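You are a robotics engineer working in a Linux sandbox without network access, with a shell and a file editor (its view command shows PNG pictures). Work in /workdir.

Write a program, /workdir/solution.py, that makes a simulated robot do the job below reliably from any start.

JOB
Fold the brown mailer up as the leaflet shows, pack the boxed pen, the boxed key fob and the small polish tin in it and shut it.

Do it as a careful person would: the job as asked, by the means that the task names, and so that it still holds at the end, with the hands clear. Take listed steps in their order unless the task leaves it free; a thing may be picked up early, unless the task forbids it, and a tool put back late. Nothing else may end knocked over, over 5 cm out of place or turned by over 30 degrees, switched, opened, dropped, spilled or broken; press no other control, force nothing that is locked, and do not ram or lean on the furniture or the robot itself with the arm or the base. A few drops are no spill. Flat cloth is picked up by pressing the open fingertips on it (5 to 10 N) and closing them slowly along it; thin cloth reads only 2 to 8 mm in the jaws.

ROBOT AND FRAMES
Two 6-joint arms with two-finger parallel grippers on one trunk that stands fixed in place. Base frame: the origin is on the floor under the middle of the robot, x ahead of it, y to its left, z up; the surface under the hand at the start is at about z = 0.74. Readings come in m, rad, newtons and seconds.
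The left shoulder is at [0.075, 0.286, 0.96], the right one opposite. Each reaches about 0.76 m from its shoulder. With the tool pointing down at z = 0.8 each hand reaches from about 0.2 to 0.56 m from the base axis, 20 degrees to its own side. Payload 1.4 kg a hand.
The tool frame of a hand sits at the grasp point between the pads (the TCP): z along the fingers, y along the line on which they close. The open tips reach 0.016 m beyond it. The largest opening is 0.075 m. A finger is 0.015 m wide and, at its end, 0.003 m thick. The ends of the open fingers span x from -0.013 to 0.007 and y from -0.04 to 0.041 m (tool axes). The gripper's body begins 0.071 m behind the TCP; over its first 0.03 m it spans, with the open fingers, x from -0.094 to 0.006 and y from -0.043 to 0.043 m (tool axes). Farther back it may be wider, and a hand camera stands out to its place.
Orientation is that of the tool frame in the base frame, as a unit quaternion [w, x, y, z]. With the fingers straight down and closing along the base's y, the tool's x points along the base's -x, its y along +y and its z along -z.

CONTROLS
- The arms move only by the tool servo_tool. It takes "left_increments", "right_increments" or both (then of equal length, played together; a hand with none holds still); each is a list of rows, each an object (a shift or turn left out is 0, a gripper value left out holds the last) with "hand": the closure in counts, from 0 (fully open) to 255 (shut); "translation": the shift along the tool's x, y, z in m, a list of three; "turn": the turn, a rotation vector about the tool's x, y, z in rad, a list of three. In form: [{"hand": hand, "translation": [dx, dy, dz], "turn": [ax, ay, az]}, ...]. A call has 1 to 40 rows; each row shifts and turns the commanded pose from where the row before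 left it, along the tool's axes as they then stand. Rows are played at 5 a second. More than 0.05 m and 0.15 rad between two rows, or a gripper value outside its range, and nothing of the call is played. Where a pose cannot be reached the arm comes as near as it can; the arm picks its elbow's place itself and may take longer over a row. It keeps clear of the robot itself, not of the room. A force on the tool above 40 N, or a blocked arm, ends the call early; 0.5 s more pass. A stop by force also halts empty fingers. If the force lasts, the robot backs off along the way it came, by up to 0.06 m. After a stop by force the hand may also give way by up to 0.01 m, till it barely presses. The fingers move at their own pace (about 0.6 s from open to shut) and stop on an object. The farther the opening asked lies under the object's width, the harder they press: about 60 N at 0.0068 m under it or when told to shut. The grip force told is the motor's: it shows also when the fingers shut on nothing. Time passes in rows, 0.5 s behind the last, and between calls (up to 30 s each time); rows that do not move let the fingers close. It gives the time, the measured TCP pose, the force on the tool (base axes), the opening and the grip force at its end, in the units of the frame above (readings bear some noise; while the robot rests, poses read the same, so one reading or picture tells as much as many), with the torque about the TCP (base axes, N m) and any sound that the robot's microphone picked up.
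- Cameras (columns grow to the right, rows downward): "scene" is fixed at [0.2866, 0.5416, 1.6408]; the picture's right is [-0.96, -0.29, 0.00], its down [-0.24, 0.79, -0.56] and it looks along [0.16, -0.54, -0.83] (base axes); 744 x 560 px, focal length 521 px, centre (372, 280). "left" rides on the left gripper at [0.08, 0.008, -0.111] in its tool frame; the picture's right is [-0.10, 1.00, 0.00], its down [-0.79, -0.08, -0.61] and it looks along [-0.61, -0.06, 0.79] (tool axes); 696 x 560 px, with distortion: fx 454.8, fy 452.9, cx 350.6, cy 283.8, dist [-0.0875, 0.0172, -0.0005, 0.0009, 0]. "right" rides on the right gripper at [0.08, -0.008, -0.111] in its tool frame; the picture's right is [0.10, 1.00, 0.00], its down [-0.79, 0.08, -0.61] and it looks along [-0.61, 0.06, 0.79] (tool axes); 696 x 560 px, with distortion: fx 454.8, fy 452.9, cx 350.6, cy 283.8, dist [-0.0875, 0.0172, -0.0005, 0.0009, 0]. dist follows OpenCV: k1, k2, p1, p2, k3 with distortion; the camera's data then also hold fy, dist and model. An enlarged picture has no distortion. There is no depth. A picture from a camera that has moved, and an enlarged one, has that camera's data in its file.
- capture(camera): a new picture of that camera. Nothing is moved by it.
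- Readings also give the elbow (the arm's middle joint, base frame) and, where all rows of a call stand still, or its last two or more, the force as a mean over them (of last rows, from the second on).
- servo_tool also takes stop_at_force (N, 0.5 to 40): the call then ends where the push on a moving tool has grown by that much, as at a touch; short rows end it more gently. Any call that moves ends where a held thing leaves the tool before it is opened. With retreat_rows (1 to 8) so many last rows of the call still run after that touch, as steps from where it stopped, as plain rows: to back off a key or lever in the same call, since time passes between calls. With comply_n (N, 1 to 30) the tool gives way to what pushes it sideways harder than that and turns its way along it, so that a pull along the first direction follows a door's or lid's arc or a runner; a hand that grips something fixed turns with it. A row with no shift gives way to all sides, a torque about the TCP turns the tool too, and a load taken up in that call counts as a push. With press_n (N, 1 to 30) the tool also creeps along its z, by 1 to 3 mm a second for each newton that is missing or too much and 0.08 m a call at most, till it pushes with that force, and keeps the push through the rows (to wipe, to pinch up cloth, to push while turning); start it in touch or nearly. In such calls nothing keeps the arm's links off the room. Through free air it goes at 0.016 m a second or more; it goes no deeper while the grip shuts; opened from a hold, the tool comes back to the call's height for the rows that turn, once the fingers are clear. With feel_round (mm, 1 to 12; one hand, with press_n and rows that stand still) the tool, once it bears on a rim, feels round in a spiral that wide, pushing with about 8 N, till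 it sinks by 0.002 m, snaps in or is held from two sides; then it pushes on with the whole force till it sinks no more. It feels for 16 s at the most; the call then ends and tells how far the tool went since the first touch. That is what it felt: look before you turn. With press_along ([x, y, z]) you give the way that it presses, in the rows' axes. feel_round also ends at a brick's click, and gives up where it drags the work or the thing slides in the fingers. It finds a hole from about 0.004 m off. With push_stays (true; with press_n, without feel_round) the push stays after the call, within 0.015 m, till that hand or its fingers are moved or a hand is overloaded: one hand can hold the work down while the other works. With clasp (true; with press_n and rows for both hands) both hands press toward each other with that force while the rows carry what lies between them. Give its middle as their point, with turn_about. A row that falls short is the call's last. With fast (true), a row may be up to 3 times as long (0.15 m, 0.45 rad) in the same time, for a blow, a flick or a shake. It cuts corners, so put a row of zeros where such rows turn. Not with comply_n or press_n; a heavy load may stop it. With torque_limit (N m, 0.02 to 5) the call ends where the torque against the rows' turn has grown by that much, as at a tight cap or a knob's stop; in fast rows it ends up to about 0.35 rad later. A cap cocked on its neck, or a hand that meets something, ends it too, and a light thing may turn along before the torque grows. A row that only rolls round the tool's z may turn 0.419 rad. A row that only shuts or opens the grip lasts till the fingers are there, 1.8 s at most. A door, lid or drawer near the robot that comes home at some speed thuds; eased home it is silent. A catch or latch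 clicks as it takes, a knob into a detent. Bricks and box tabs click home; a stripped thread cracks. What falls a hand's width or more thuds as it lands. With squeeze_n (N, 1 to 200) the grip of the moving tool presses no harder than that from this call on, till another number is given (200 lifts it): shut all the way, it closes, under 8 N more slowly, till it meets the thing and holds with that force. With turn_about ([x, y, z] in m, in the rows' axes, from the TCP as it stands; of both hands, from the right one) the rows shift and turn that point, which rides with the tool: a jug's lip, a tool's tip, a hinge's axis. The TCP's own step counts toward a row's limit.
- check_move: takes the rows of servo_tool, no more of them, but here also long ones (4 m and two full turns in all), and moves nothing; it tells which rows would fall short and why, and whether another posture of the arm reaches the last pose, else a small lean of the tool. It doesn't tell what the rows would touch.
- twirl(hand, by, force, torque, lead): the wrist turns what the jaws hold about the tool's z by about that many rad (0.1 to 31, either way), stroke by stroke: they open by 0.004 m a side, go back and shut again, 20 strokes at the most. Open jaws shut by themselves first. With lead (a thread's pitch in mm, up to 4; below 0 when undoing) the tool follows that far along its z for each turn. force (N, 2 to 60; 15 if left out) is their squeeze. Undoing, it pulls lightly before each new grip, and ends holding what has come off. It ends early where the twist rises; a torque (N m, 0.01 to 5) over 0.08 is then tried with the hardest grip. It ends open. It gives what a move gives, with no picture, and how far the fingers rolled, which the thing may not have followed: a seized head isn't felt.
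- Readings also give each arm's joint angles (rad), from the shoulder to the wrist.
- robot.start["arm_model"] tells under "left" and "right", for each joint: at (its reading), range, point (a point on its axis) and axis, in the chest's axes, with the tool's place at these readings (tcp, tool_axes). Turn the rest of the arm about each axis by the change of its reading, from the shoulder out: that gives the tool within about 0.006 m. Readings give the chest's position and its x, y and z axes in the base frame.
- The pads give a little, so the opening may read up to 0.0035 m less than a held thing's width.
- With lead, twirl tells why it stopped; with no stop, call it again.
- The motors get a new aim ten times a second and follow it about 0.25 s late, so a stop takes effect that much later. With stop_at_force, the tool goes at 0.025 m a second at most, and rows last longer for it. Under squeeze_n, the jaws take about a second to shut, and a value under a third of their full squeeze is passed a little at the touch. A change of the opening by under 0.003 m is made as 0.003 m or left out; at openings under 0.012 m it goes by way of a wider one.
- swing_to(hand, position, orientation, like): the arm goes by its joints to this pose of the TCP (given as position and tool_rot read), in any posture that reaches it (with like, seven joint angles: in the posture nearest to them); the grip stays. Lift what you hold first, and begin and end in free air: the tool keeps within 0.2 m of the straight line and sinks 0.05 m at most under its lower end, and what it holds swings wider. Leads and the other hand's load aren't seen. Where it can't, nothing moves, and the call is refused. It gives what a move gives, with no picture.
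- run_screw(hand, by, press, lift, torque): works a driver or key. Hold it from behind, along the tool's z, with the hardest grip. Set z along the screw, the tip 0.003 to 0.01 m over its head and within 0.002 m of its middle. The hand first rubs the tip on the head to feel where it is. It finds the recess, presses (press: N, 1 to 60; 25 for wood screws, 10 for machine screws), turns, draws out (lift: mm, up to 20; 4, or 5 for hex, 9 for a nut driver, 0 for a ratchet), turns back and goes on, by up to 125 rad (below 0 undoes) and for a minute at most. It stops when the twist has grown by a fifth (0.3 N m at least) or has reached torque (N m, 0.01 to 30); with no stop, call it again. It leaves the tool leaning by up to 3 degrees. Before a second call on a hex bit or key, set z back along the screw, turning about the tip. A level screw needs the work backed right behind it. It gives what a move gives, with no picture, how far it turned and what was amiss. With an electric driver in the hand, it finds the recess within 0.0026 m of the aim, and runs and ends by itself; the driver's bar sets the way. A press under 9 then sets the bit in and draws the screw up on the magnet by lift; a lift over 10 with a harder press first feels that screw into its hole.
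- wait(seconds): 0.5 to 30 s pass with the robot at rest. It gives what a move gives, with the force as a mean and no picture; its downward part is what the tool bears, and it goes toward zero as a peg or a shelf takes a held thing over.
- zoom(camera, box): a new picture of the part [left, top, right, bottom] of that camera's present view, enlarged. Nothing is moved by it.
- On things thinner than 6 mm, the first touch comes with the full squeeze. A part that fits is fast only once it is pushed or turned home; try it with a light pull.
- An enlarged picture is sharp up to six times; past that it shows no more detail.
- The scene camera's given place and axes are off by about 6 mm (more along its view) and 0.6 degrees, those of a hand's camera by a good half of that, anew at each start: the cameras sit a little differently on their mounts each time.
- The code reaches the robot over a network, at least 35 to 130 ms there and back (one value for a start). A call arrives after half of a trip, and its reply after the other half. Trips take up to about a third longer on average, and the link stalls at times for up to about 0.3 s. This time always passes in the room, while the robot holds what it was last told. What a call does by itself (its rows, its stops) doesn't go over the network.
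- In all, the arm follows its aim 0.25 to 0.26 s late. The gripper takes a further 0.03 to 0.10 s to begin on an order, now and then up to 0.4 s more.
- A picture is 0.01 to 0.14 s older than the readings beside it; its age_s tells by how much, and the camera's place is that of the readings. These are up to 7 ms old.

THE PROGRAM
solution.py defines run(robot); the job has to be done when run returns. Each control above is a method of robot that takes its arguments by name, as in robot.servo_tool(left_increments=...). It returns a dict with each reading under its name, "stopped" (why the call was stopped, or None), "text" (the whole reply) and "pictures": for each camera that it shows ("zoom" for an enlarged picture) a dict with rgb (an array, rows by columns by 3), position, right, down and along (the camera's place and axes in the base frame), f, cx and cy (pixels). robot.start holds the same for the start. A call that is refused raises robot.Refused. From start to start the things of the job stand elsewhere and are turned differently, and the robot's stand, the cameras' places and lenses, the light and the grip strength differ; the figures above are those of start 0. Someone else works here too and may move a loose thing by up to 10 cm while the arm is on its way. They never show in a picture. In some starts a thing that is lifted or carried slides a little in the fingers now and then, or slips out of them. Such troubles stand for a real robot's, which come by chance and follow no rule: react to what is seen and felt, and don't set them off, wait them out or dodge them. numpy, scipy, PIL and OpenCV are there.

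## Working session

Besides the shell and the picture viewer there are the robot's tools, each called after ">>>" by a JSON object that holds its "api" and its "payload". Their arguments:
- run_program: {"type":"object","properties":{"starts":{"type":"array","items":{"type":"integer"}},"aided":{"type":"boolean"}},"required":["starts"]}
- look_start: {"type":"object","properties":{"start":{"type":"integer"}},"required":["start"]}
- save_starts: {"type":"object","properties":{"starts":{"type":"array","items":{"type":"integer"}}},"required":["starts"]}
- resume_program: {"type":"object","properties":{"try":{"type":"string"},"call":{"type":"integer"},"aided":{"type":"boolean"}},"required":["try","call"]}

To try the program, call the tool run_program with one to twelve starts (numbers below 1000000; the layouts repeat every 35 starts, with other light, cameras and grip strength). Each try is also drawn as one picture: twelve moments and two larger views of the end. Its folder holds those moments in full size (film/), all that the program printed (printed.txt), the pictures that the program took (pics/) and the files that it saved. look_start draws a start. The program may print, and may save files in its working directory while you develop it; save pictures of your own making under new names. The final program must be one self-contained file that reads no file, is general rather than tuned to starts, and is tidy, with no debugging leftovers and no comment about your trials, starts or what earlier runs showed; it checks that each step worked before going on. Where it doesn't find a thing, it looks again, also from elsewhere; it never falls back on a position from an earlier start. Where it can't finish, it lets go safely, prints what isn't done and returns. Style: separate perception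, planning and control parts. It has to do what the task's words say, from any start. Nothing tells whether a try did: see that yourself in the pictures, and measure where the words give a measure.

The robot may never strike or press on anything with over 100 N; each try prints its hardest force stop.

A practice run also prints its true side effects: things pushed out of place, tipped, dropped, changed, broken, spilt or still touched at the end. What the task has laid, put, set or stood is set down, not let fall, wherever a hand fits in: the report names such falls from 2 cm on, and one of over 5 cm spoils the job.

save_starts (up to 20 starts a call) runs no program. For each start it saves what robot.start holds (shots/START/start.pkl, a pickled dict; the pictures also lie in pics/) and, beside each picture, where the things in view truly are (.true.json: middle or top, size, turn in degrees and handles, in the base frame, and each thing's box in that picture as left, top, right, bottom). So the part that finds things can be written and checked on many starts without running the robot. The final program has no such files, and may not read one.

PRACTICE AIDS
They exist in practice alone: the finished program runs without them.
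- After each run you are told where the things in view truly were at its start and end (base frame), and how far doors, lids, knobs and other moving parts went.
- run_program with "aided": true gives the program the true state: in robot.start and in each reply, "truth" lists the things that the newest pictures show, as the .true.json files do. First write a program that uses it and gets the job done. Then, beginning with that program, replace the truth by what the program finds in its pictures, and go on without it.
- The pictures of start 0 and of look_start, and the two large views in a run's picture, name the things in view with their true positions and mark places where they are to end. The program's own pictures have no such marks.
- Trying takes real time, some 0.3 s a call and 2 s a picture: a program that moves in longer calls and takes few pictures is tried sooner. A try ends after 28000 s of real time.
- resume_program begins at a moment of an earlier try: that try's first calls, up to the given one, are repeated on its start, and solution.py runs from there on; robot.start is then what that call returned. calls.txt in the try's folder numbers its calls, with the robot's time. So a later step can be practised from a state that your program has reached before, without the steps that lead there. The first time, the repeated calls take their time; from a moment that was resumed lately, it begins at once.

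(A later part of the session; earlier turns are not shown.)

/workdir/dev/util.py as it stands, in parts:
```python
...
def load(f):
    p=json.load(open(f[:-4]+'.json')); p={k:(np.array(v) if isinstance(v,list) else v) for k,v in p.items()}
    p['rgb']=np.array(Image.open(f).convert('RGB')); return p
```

```bash
cd /workdir; cat dev/vis.py dev/exp.py dev/harness.py
```

```text
import numpy as np,cv2
from kin import *
from model import *
FLAT_P,FLAT_N=flat_edges()
class View:
    def __init__(s,pic):
        s.T=pose(np.linalg.svd(np.c_[pic['right'],pic['down'],pic['along']])[0]@np.linalg.svd(np.c_[pic['right'],pic['down'],pic['along']])[2],pic['position'])
        s.f=np.array([pic['f'],pic.get('fy',pic['f'])]);s.c=np.array([pic['cx'],pic['cy']])-.5
        rgb=np.ascontiguousarray(pic['rgb'])
        s.valid=np.ones(rgb.shape[:2],np.uint8)
        if pic.get('dist') is not None and np.any(pic['dist']):
            K=np.array([[s.f[0],0,s.c[0]],[0,s.f[1],s.c[1]],[0,0,1]])
            rgb=cv2.undistort(rgb,K,np.asarray(pic['dist'],float))
        s.rgb=rgb;s.h,s.w=rgb.shape[:2]
        x=cv2.GaussianBlur(rgb.astype(np.float32),(0,0),.8);s.x=x
        s.F=x[...,0]-x[...,2]
        g=cv2.GaussianBlur(x,(0,0),1.2)
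        dark=((g.max(2)<110)&(g[...,0]-g[...,2]<.16*g.max(2)+4)).astype(np.uint8)
        s.dark=cv2.morphologyEx(dark,cv2.MORPH_OPEN,np.ones((9,9),np.uint8))
        s.hidden=cv2.dilate(s.dark,np.ones((11,11),np.uint8))
        s.hidden[:3]=s.hidden[-3:]=1;s.hidden[:,:3]=s.hidden[:,-3:]=1
    def px(s,Pc): return Pc[...,:2]/np.maximum(Pc[...,2:],1e-3)*s.f+s.c
    def at(s,img,p,border=0):
        p=np.asarray(p,np.float32);sh=p.shape[:-1]
        if p.ndim==2: p=p[None]
        o=cv2.remap(img,p[...,0].copy(),p[...,1].copy(),cv2.INTER_LINEAR,borderMode=cv2.BORDER_CONSTANT,borderValue=border)
        return o.reshape(sh+img.shape[2:])
def small(x): return pose(rot(x[3:6]),x[:3])
def fit_flat(v,C,coarse=True,ranges=(14,9,6,4,3,3),sig=(.012,.08)):
    """C: camera pose in the blank's frame; returns the refined pose, information, rms, count"""
    C0=C.copy()
    if coarse:
        Fb=cv2.GaussianBlur(np.where(v.dark>0,0,v.F).astype(np.float32),(0,0),4);ok=1-cv2.dilate(v.dark,np.ones((21,21),np.uint8))
        gx=np.clip(cv2.Sobel(Fb,cv2.CV_32F,1,0)/8,-5,5)*ok;gy=np.clip(cv2.Sobel(Fb,cv2.CV_32F,0,1)/8,-5,5)*ok
        best=(-1e9,C)
        sh=np.arange(-72,73,4);S=np.stack(np.meshgrid(sh,sh),-1).reshape(-1,1,2)
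        for roll in np.radians([-6,-4,-2,0,2,4,6]):
            Cr=C0@pose(rz(roll));Pc=app(inv(Cr),FLAT_P);p=v.px(Pc);n=v.px(app(inv(Cr),FLAT_P+FLAT_N*1e-3))-p
            k=(Pc[:,2]>.03)&(p[:,0]>-40)&(p[:,0]<v.w+40)&(p[:,1]>-40)&(p[:,1]<v.h+40)
            p=p[k];n=n[k]/np.linalg.norm(n[k],axis=1)[:,None]
            sc=-(v.at(gx,p+S)*n[:,0]+v.at(gy,p+S)*n[:,1]).sum(1);i=sc.argmax()
            if sc[i]>best[0]: best=(sc[i],Cr@pose(rot([S[i,0,1]/v.f[1],-S[i,0,0]/v.f[0],0])))
        C=best[1]
    W0=np.diag([1/sig[0]**2]*3+[1/sig[1]**2]*3)
    tang=np.c_[-FLAT_N[:,1],FLAT_N[:,0],FLAT_N[:,2]]
    for rg in ranges:
        Pc=app(inv(C),FLAT_P);p=v.px(Pc);t=v.px(app(inv(C),FLAT_P+tang*1e-3))-p
        n=np.c_[t[:,1],-t[:,0]];n/=np.linalg.norm(n,axis=1)[:,None]+1e-9
        n*=np.sign(((v.px(app(inv(C),FLAT_P+FLAT_N*1e-3))-p)*n).sum(1))[:,None]
        k=(Pc[:,2]>.03)&(v.at(v.hidden,p,1)==0)
        if k.sum()<12: return C,np.zeros((6,6)),9,0,0
        Pc=Pc[k];p=p[k];n=n[k]
        d=np.arange(-rg-1,rg+1.01,.5);q=p[:,None]+d[None,:,None]*n[:,None]
        f=v.at(v.F,q);g=(f[:,:-4]-f[:,4:])*(v.at(v.hidden,q,1)[:,2:-2]==0);d=d[2:-2]
        i=np.clip((g*np.exp(-.5*(d/(rg*1.2))**2)).argmax(1),1,len(d)-2);r=np.arange(len(i))
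        a,b,c=g[r,i-1],g[r,i],g[r,i+1];off=d[i]+.5*np.clip(.5*(a-c)/np.minimum(a-2*b+c,-1e-6),-1,1)
        good=b>8
        z=Pc[:,2];J3=np.c_[n[:,0]*v.f[0]/z,n[:,1]*v.f[1]/z,-(n[:,0]*v.f[0]*Pc[:,0]+n[:,1]*v.f[1]*Pc[:,1])/z**2]
        J=np.c_[-J3,np.cross(J3,Pc)]
        D=inv(C0)@C;x0=np.r_[D[:3,3],rotvec(D[:3,:3])];x=np.zeros(6)
        for it in range(6):
            e=off-J@x;w=good/(1+(e/max(rg/4,.7))**2)**2/max(rg/3,1)**2/2
            Hh=J.T@(J*w[:,None]);x=np.linalg.solve(Hh+W0,J.T@(w*off)-W0@x0)
        C=C@small(x)
    e=off-J@x;inl=good&(np.abs(e)<1.5)
    return C,Hh,float(np.sqrt(np.mean(e[inl]**2))) if inl.any() else 9,int(inl.sum()),inl.mean()
def draw_flat(v,C):
    im=v.rgb.copy();Pc=app(inv(C),FLAT_P)
    for p in v.px(Pc[Pc[:,2]>.02]): cv2.circle(im,tuple(int(round(a*8)) for a in np.clip(p,-9e3,9e3)),10,(0,255,255),-1,cv2.LINE_AA,3)
    return im
def mount(h):
    g=1 if h=='left' else -1
    z=unit([-.6092,-.0595*g,.7908]);x=unit([-.0975*g,.9952,0])
    return pose(frame(z,x=x),[.0805,.0078*g,-.111])
APEX=np.array([.0068,.0388,.0145])
def find_tips(views,h):
    """pixel places of the two open fingertips"""
    v=views[0];g=np.mean([w.x.max(2) for w in views],0);out=[]
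    for s in(-1,1):
        p=v.px(app(inv(mount(h)),APEX*[1,s,1])).round().astype(int)
        roi=g[p[1]-40:p[1]+110,p[0]-70:p[0]+70]
        body=np.median(roi[120:145,70+s*30-5:70+s*30+5]);bg=np.median(roi[:12])
        if bg<body*1.4: return None
        m=(roi<(body+bg)/2).astype(np.uint8);m=cv2.morphologyEx(m,cv2.MORPH_OPEN,np.ones((3,3),np.uint8))
        n,lab=cv2.connectedComponents(m);k=lab[135,70+s*30]
        if k==0: return None
        m=lab==k;top=np.nonzero(m.any(1))[0][0]
        if top<3: return None
        x0=int(np.nonzero(m[top:top+3])[1].mean())
        if not 12<x0<128: return None
        sub=roi[top-3:top+6,x0-11:x0+12];bg=np.median(roi[max(top-7,0):top-2,x0-11:x0+12]);body=roi[top+5:top+9,x0-3:x0+4].min()
        a=np.clip((bg-sub)/(bg-body)*1.3-.15,0,1);wd=a.sum(1)
        cum=np.r_[0,np.cumsum(wd)];y=np.interp(12,cum,np.arange(len(cum)))-.5-2.3
        if not 25<cum[-1]<90: return None
        r=int(round(y+2));x=(a[max(r-1,0):r+2].sum(0)*np.arange(23)).sum()/a[max(r-1,0):r+2].sum()
        out.append([p[0]-70+x0-11+x,p[1]-40+top-3+y])
    return np.array(out)
def fit_mount(v,tips,h):
    X=mount(h);P=APEX*[[1,-1,1],[1,1,1]];sg=np.r_[[.003]*3,[.005]*3];x=np.zeros(6)
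    f=lambda x:(v.px(app(inv(X@small(x*sg)),P))-tips).ravel()/.5
    for _ in range(3):
        e=f(x);J=np.array([(f(x+1e-3*d)-e)/1e-3 for d in np.eye(6)]).T
        x=x-np.linalg.solve(J.T@J+np.eye(6),J.T@e+x)
    return X@small(x*sg)
def plane_pose(x,y,yaw): return pose(rz(yaw),[x,y,TABLE])
def find_blank(v,C=None):
    """search the table top for the flat blank; returns its pose"""
    C=v.T if C is None else C
    s=.005;X,Y=np.meshgrid(np.arange(-.15,1.05,s),np.arange(-.55,.95,s),indexing='ij')
    p=v.px(app(inv(C),np.stack([X,Y,0*X+TABLE+TH],-1)))
    x=v.at(cv2.GaussianBlur(v.x,(0,0),1.),p);c=(x[...,0]-x[...,2])/(x.sum(2)+30)
    ok=(x.sum(2)>120)
    n=150;best=(-1e9,)
    gx=np.clip(cv2.Sobel(c,cv2.CV_32F,0,1),-.2,.2);gy=np.clip(cv2.Sobel(c,cv2.CV_32F,1,0),-.2,.2)
    ok=cv2.erode(ok.astype(np.uint8),np.ones((3,3)));gx=cv2.GaussianBlur(gx*ok,(0,0),1);gy=cv2.GaussianBlur(gy*ok,(0,0),1)
    for a in np.radians(np.arange(-90,91,2.)):
        R=rz(a);P=np.round(FLAT_P@R.T/s).astype(int)+n//2;N=FLAT_N@R.T
        tx=np.zeros((n,n),np.float32);ty=tx.copy();np.add.at(tx,(P[:,0],P[:,1]),-N[:,0]);np.add.at(ty,(P[:,0],P[:,1]),-N[:,1])
        sc=cv2.matchTemplate(gx,tx,cv2.TM_CCORR)+cv2.matchTemplate(gy,ty,cv2.TM_CCORR);i,j=np.unravel_index(sc.argmax(),sc.shape)
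        if sc[i,j]>best[0]: best=(sc[i,j],plane_pose(X[i+n//2,0],Y[0,j+n//2],a))
    return best[1],best[0]
from arm import *; from harness import *
class X:
    def __init__(s,b,names): s.b=b;s.names=names
    @property
    def M(s): return s.b.M
    def tip(s,R,p,o): return s.M@pose(R,p)@pose(p=-np.array(o))
    def F(s,h,*f): return {h:s.M[:3,:3]@np.array(f,float)}
    def rep(s,tag,h='left',o=(0,0,.015),cam=None):
        b=s.b
        if cam!=0: b.look(cam or h)
        print(tag,b.n,app(inv(s.M)@b.arm[h].T,o)*1e3,[b.truth.get(k,{}).get('now') for k in s.names],b.truth['brown mailer']['centre'],b.truth['brown mailer']['yaw'],b.truth['brown mailer']['tilt'],b.r.get('sound') or '')
    def hold(s,h,R,u,v,z=.003,f=7):
        o=foot(R);b=s.b
        b.swing(**{h:s.tip(R,[u,v,z+.04],o)},grip={h:255});b.go(**{h:s.tip(R,[u,v,z+.006],o)},step=.01);b.go(**{h:s.tip(R,[u,v,z-.001],o)},step=.003);b.ramp(**{h:[0,0,-f]})
    def unhold(s,h):
        b=s.b;b.ramp(**{h:[0,0,0]});b.go(**{h:pose(p=[0,0,.04])@b.arm[h].goal},step=.01)
    def scoop(s,h,hinge,d,r,xdir,top=42,lean=0,f=4):
        """hinge point (u,v), d outward unit (u,v), r panel length"""
        b=s.b;d=np.r_[d,0.];Z=np.array([0,0,1.]);ax=np.cross(d,Z);hp=np.r_[hinge,.0015];t=np.radians(12)
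        R=frame(-d*np.sin(t)-Z*np.cos(t),x=xdir);R=R@rot([0,lean,0]);side=int(np.sign(R[:,1]@d));o=foot(R,.075,(side,));o[1]=side*.0375
        P=lambda rr,z:hp+d*rr+Z*(z-.0015)
        b.swing(**{h:s.tip(R,P(r+.012,.03),o)},grip={h:0})
        b.go(**{h:s.tip(R,P(r+.01,.005),o)},step=.01);b.settle(h)
        b.go(**{h:s.tip(R,P(r+.01,-.002),o)},step=.003);b.ramp(**{h:[0,0,-2]})
        b.go(**{h:s.tip(R,P(r,-.002),o)},step=.003,force=s.F(h,0,0,-2));b.ramp(**s.F(h,*(-d*f-Z)));s.rep('in',h,o,0)
        for A in (np.arange(1,16,2),np.arange(18,top+1,3)):
            path=[];Fs=[]
            for a in np.radians(A):
                Q=rot(ax*a);path.append(s.tip(rot(ax*a*.8)@R,hp+Q@(d*r-Z*.002),o));Fs.append(s.M[:3,:3]@Q@(-d*f))
            b.follow({h:path},force={h:np.array(Fs)});s.rep('up',h,o)
        b.go(**{h:s.tip(rot(ax*a*.8)@R,hp+Q@(d*(r+.02)),o)},step=.01);s.rep('off',h,o)

    def lift(s,h,hinge,ax,edge,d,xdir,top=50,t=10,f=4,follow=.8):
        """friction lift: edge point (u,v), outward normal d, about hinge point/axis"""
        b=s.b;d=unit(np.r_[d,0.]);Z=np.array([0,0,1.]);hp=np.r_[hinge,.0015];t=np.radians(t);ax=np.array(ax,float);e=np.r_[edge,0.]
        R=frame(-d*np.sin(t)-Z*np.cos(t),x=np.cross(Z,d)*np.sign(np.cross(Z,d)@xdir));side=int(np.sign(R[:,1]@d));o=foot(R,.075,(side,));o[1]=side*.0375
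        P=lambda rr,z:e+d*rr+Z*z
        b.swing(**{h:s.tip(R,P(.012,.03),o)},grip={h:0})
        b.go(**{h:s.tip(R,P(.01,.005),o)},step=.01);b.settle(h)
        b.go(**{h:s.tip(R,P(.01,-.002),o)},step=.003);b.ramp(**{h:[0,0,-2]})
        b.go(**{h:s.tip(R,P(0,-.002),o)},step=.003,force=s.F(h,0,0,-2));b.ramp(**s.F(h,*(-d*f-Z)));s.rep('in',h,o,0)
        r=np.linalg.norm(np.cross(ax,e-hp));da=np.degrees(.003/r)
        for A in (np.arange(da/2,10,da),np.arange(10,30,da*1.5),np.arange(30,top+1,da*2)):
            path=[];Fs=[]
            for a in np.radians(A):
                Q=rot(ax*a);path.append(s.tip(rot(ax*a*follow)@R,hp+Q@(P(0,-.0005)-hp),o));Fs.append(s.M[:3,:3]@Q@(-d*f+Z*.5))
            b.follow({h:path},force={h:np.array(Fs)});s.rep('up',h,o)
        b.go(**{h:s.tip(rot(ax*a*follow)@R,hp+Q@(P(.025,0)-hp),o)},step=.01);s.rep('off',h,o)
        return R,o
import pickle,json,os,numpy as np
np.set_printoptions(precision=1,suppress=True,linewidth=220)
def checkpoint(b,name):
    r=b.robot;b.robot=None;pickle.dump(b,open(f'ck_{name}.pkl','wb'));b.robot=r;print('CK',name,b.n)
def restore(robot,path):
    b=pickle.load(open('/workdir/runs/'+path,'rb'));b.robot=robot;b.r=robot.start;return b
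import sys,traceback,functools
def quiet(f):
    @functools.wraps(f)
    def g(robot):
        out=sys.stdout;sys.stdout=open('log.txt','w',buffering=1)
        try: f(robot)
        except Exception as e:
            print(''.join(traceback.format_exception(e)[-4:])[-900:]);out.write('EXC '+repr(e)[:200]+'\n')
        finally: sys.stdout=out
    return g
```

View /workdir/start0/pics/000_scene.png

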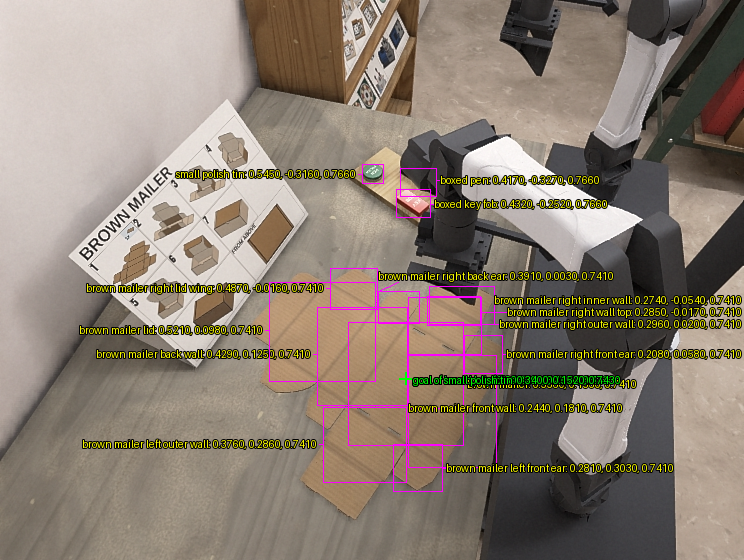

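```bash
cd /workdir; ls pics shots shots/0 shots/0/pics runs/025_start17 runs/025_start17/film; cat runs/025_start17/log.txt; python3 - <<'E'
import json,glob
for s in range(23):
    t=json.load(open(glob.glob(f'shots/{s}/pics/*scene.true.json')[0]))
    L=t if isinstance(t,list) else t.get('things',t)
    if s==0: print(json.dumps(L)[:3500])
    d={x['name']:x for x in L}
    def f(n):
        x=[v for k,v in d.items() if k==n]
        if not x: return '   --   '
        x=x[0];c=x.get('centre') or x.get('top');return '(%.2f %.2f %4.0f)'%(c[0],c[1],x.get('yaw',0))
    print(s,[ (k[:9],f(k)) for k in d if 'wall' not in k and 'ear' not in k and 'lid' not in k and 'flap' not in k])
E
```

```text
pics:
all.png
leaf.png
m.png
rect.png
s17.png
s5.png
s9.png

runs/025_start17:
calls.txt
ck_cal.pkl
film
film.png
log.txt
pics
printed.txt
solution.py

runs/025_start17/film:
00_0s.png
01_8s.png
02_8s.png
03_14s.png
04_22s.png
05_28s.png
06_28s.png
07_35s.png
08_47s.png
09_55s.png
10_55s.png
11_57s.png

shots:
0
1
10
11
12
13
14
15
16
17
18
19
2
20
21
22
3
4
5
6
7
8
9

shots/0:
pics
start.pkl

shots/0/pics:
000_left.json
000_left.png
000_left.true.json
000_right.json
000_right.png
000_right.true.json
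000_scene.json
000_scene.png
000_scene.true.json
scene 405 0.841995841995842
no view
no view
no view
left [(170, 1.0), (169, 0.99), (126, 0.88), (151, 0.9)] [3.1 2.3 3.1 1.4] [ 1.5 -0.7  0.3  2.9  2.5  0.2]
no view
no view
no view
right [(158, 0.93), (157, 0.9), (151, 0.74), (138, 0.9)] [1.1 1.  1.5 1.6] [-0.9 -0.   0.3 -1.5 -0.8  0.2]
CK cal 20
UNREACH left -0.172 24
UNREACH left -0.175 25
STOPPED 27 None [('left ', 'row 1 (row 1: joint 6 at its end (1 is at the shoulder); short by 0.005 m and 0.07 rad)')]
  File "/workdir/dev/exp.py", line 39, in lift
    b.go(**{h:s.tip(R,P(.01,.005),o)},step=.01);b.settle(h)
                                                ~~~~~~~~^^^
  File "/workdir/dev/arm.py", line 131, in settle
    s.send(Q)
    ~~~~~~^^^
  File "/workdir/dev/arm.py", line 99, in send
    if s.r['stopped'] or short: print('STOPPED',s.n,s.r['stopped'],short);raise Halt(s.r['stopped'] or short[0])
                                                                          ^^^^^^^^^^^^^^^^^^^^^^^^^^^^^^^^^^^^^^
arm.Halt: ('left ', 'row 1 (row 1: joint 6 at its end (1 is at the shoulder); short by 0.005 m and 0.07 rad)')

[{"name": "brown mailer", "centre": [0.336, 0.153, 0.741], "size": [0.206, 0.123, 0.003], "yaw": -107.0, "tilt": 0, "foot_top_z": [0.74, 0.743], "box": [348, 322, 463, 445]}, {"name": "boxed pen", "centre": [0.417, -0.327, 0.766], "size": [0.034, 0.14, 0.016], "yaw": 64.0, "tilt": 0, "foot_top_z": [0.758, 0.774], "box": [400, 168, 436, 196]}, {"name": "brown mailer inside", "top": [0.34, 0.152, 0.743], "size": [0.162, 0.096], "yaw": -107.0}, {"name": "boxed key fob", "centre": [0.432, -0.252, 0.766], "size": [0.036, 0.07, 0.016], "yaw": 64.0, "tilt": 0, "foot_top_z": [0.758, 0.774], "box": [396, 189, 430, 217]}, {"name": "small polish tin", "centre":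 [0.545, -0.316, 0.766], "size": [0.048, 0.048, 0.016], "yaw": 64.0, "tilt": 0, "foot_top_z": [0.758, 0.774], "box": [362, 164, 383, 183]}, {"name": "brown mailer right front ear", "centre": [0.208, 0.058, 0.741], "handles": [[0.206, 0.036, 0.741]], "moves": "turns", "axis": [-0.96, 0.29, 0.0], "pivot": [0.214, 0.086, 0.741], "now": -0.0, "shut_open": [90.0, 0.0], "box": [464, 335, 502, 373]}, {"name": "brown mailer right outer wall", "centre": [0.296, 0.02, 0.741], "moves": "turns", "axis": [-0.96, 0.29, 0.0], "pivot": [0.307, 0.054, 0.741], "now": 0.0, "shut_open": [90.0, 0.0], "box": [408, 297, 481, 354]}, {"name": "brown mailer right wall top", "centre": [0.285, -0.017, 0.741], "moves": "turns", "axis": [-0.96, 0.29, 0.0], "pivot": [0.286, -0.014, 0.741], "now": 0.0, "shut_open": [90.0, 0.0], "box": [427, 296, 480, 325]}, {"name": "brown mailer front wall", "centre": [0.244, 0.181, 0.741], "moves": "turns", "axis": [0.29, 0.96, 0.0], "pivot": [0.278, 0.171, 0.741], "now": 0.0, "shut_open": [90.0, 0.0], "box": [408, 355, 496, 467]}, {"name": "brown mailer right inner wall", "centre": [0.274, -0.054, 0.741], "handles": [[0.266, -0.08, 0.741]], "moves": "turns", "axis": [-0.96, 0.29, 0.0], "pivot": [0.284, -0.02, 0.741], "now": 0.0, "shut_open": [90.0, 0.0], "box": [429, 286, 494, 324]}, {"name": "brown mailer right back ear", "centre": [0.391, 0.003, 0.741], "handles": [[0.381, -0.016, 0.741]], "moves": "turns", "axis": [-0.96, 0.29, 0.0], "pivot": [0.401, 0.029, 0.741], "now": 0.0, "shut_open": [90.0, 0.0], "box": [378, 291, 419, 323]}, {"name": "brown mailer back wall", "centre": [0.429, 0.125, 0.741], "moves": "turns", "axis": [-0.29, -0.96, 0.0], "pivot": [0.395, 0.135, 0.741], "now": -0.0, "shut_open": [90.0, 0.0], "box": [317, 307, 407, 405]}, {"name": "brown mailer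 left front ear", "centre": [0.281, 0.303, 0.741], "handles": [[0.291, 0.323, 0.741]], "moves": "turns", "axis": [0.96, -0.29, 0.0], "pivot": [0.272, 0.277, 0.741], "now": -0.0, "shut_open": [90.0, 0.0], "box": [393, 444, 442, 491]}, {"name": "brown mailer right lid wing", "centre": [0.487, -0.016, 0.741], "handles": [[0.491, -0.046, 0.741]], "moves": "turns", "axis": [-0.96, 0.29, 0.0], "pivot": [0.493, 0.01, 0.741], "now": 0.0, "shut_open": [90.0, 0.0], "box": [330, 268, 377, 309]}, {"name": "brown mailer left outer wall", "centre": [0.376, 0.286, 0.741], "moves": "turns", "axis": [0.96, -0.29, 0.0], "pivot": [0.366, 0.252, 0.741], "now": 0.0, "shut_open": [90.0, 0.0], "box": [323, 407, 406, 482]}, {"name": "brown mailer lid", "centre": [0.521, 0.098, 0.741], "moves": "turns", "axis": [-0.29, -0.96, 0.0], "pivot": [0.463, 0.115, 0.741], "now": -0.0, "shut_open": [90.0, 0.0], "box": [269, 282, 375, 381]}]
0 [('brown mai', '(0.34 0.15 -107)'), ('boxed pen', '(0.42 -0.33   64)'), ('brown mai', '(0.34 0.15 -107)'), ('boxed key', '(0.43 -0.25   64)'), ('small pol', '(0.55 -0.32   64)')]
1 [('brown mai', '(0.49 0.28  -87)'), ('boxed pen', '(0.56 -0.07  -61)'), ('brown mai', '(0.49 0.28  -87)'), ('boxed key', '(0.61 -0.12  -61)'), ('small pol', '(0.50 -0.18  -61)')]
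2 [('brown mai', '(0.33 0.16  -71)'), ('boxed pen', '(0.47 -0.30  163)'), ('brown mai', '(0.33 0.16  -71)'), ('boxed key', '(0.39 -0.30  163)'), ('small pol', '(0.43 -0.18  163)')]
3 [('brown mai', '(0.41 0.23  -59)'), ('boxed pen', '(0.54 -0.11 -136)'), ('brown mai', '(0.41 0.23  -59)'), ('boxed key', '(0.50 -0.18 -136)'), ('small pol', '(0.41 -0.08 -136)')]
4 [('brown mai', '(0.36 0.26  -78)'), ('boxed pen', '(0.57 -0.12 -172)'), ('brown mai', '(0.37 0.27  -78)'), ('boxed key', '(0.50 -0.15 -172)'), ('small pol', '(0.49 -0.02 -172)')]
5 [('brown mai', '(0.37 0.10  -78)'), ('boxed pen', '(0.54 -0.26 -114)'), ('brown mai', '(0.38 0.10  -78)'), ('boxed key', '(0.53 -0.34 -114)'), ('small pol', '(0.41 -0.28 -114)')]
6 [('brown mai', '(0.38 0.27 -123)'), ('boxed pen', '(0.42 -0.15   40)'), ('brown mai', '(0.38 0.26 -123)'), ('boxed key', '(0.46 -0.09   40)'), ('small pol', '(0.54 -0.20   40)')]
7 [('brown mai', '(0.44 0.24 -114)'), ('boxed pen', '(0.54 -0.04  -87)'), ('brown mai', '(0.45 0.23 -114)'), ('boxed key', '(0.56 -0.11  -87)'), ('small pol', '(0.43 -0.11  -87)')]
8 [('brown mai', '(0.41 0.24 -110)'), ('boxed pen', '(0.50 -0.19  157)'), ('brown mai', '(0.42 0.23 -110)'), ('boxed key', '(0.42 -0.18  157)'), ('small pol', '(0.48 -0.06  157)')]
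9 [('brown mai', '(0.39 0.12  -63)'), ('boxed pen', '(0.50 -0.33   58)'), ('brown mai', '(0.39 0.13  -63)'), ('boxed key', '(0.52 -0.25   58)'), ('small pol', '(0.63 -0.33   58)')]
10 [('brown mai', '(0.47 0.27 -104)'), ('boxed pen', '(0.56 -0.05  -76)'), ('brown mai', '(0.47 0.27 -104)'), ('boxed key', '(0.60 -0.12  -76)'), ('small pol', '(0.47 -0.14  -76)'), ('order boa', '(0.54 -0.09  -76)')]
11 [('brown mai', '(0.36 0.24  -98)'), ('boxed pen', '(0.38 -0.17   64)'), ('brown mai', '(0.37 0.24  -98)'), ('boxed key', '(0.39 -0.10   64)'), ('small pol', '(0.51 -0.16   64)'), ('order boa', '(0.42 -0.15   64)')]
12 [('brown mai', '(0.37 0.26 -121)'), ('boxed pen', '(0.50 -0.06  -43)'), ('brown mai', '(0.38 0.25 -121)'), ('boxed key', '(0.57 -0.10  -43)'), ('small pol', '(0.47 -0.19  -43)')]
13 [('brown mai', '(0.41 0.25  -80)'), ('boxed pen', '(0.53 -0.14 -112)'), ('brown mai', '(0.41 0.25  -80)'), ('boxed key', '(0.52 -0.22 -112)')]
14 [('brown mai', '(0.38 0.24  -74)'), ('boxed pen', '(0.48 -0.21 -175)'), ('brown mai', '(0.39 0.24  -74)'), ('boxed key', '(0.41 -0.24 -175)'), ('small pol', '(0.40 -0.11 -175)')]
15 [('brown mai', '(0.41 0.17 -110)'), ('boxed pen', '(0.60 -0.35  124)'), ('brown mai', '(0.42 0.17 -110)'), ('boxed key', '(0.54 -0.30  124)'), ('small pol', '(0.65 -0.23  124)')]
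16 [('brown mai', '(0.39 0.24  -67)'), ('boxed pen', '(0.52 -0.15   94)'), ('brown mai', '(0.40 0.24  -67)'), ('boxed key', '(0.50 -0.08   94)'), ('small pol', '(0.63 -0.08   94)')]
17 [('brown mai', '(0.34 0.09  -69)'), ('boxed pen', '(0.41 -0.27 -139)'), ('brown mai', '(0.34 0.09  -69)'), ('boxed key', '(0.37 -0.33 -139)'), ('small pol', '(0.29 -0.23 -139)'), ('order boa', '(0.36 -0.27 -139)')]
18 [('brown mai', '(0.43 0.18 -111)'), ('boxed pen', '(0.52 -0.18   98)'), ('brown mai', '(0.43 0.17 -111)'), ('boxed key', '(0.48 -0.11   98)'), ('small pol', '(0.61 -0.10   98)')]
19 [('brown mai', '(0.42 0.20 -115)'), ('boxed pen', '(0.64 -0.20 -169)'), ('brown mai', '(0.42 0.20 -115)'), ('boxed key', '(0.57 -0.23 -169)'), ('small pol', '(0.55 -0.10 -169)')]
20 [('brown mai', '(0.33 0.14 -125)'), ('boxed pen', '(0.42 -0.18  -84)'), ('brown mai', '(0.33 0.14 -125)'), ('boxed key', '(0.45 -0.25  -84)'), ('small pol', '(0.32 -0.26  -84)'), ('order boa', '(0.39 -0.22  -84)')]
21 [('brown mai', '(0.45 0.24  -90)'), ('boxed pen', '(0.45 -0.21   28)'), ('brown mai', '(0.45 0.24  -90)'), ('boxed key', '(0.50 -0.16   28)'), ('small pol', '(0.56 -0.27   28)'), ('order boa', '(0.49 -0.22   28)')]
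22 [('brown mai', '(0.36 0.38 -109)'), ('boxed pen', '(0.50 -0.16  130)'), ('brown mai', '(0.37 0.38 -109)'), ('boxed key', '(0.43 -0.12  130)'), ('small pol', '(0.54 -0.04  130)'), ('order boa', '(0.50 -0.11  130)')]
```

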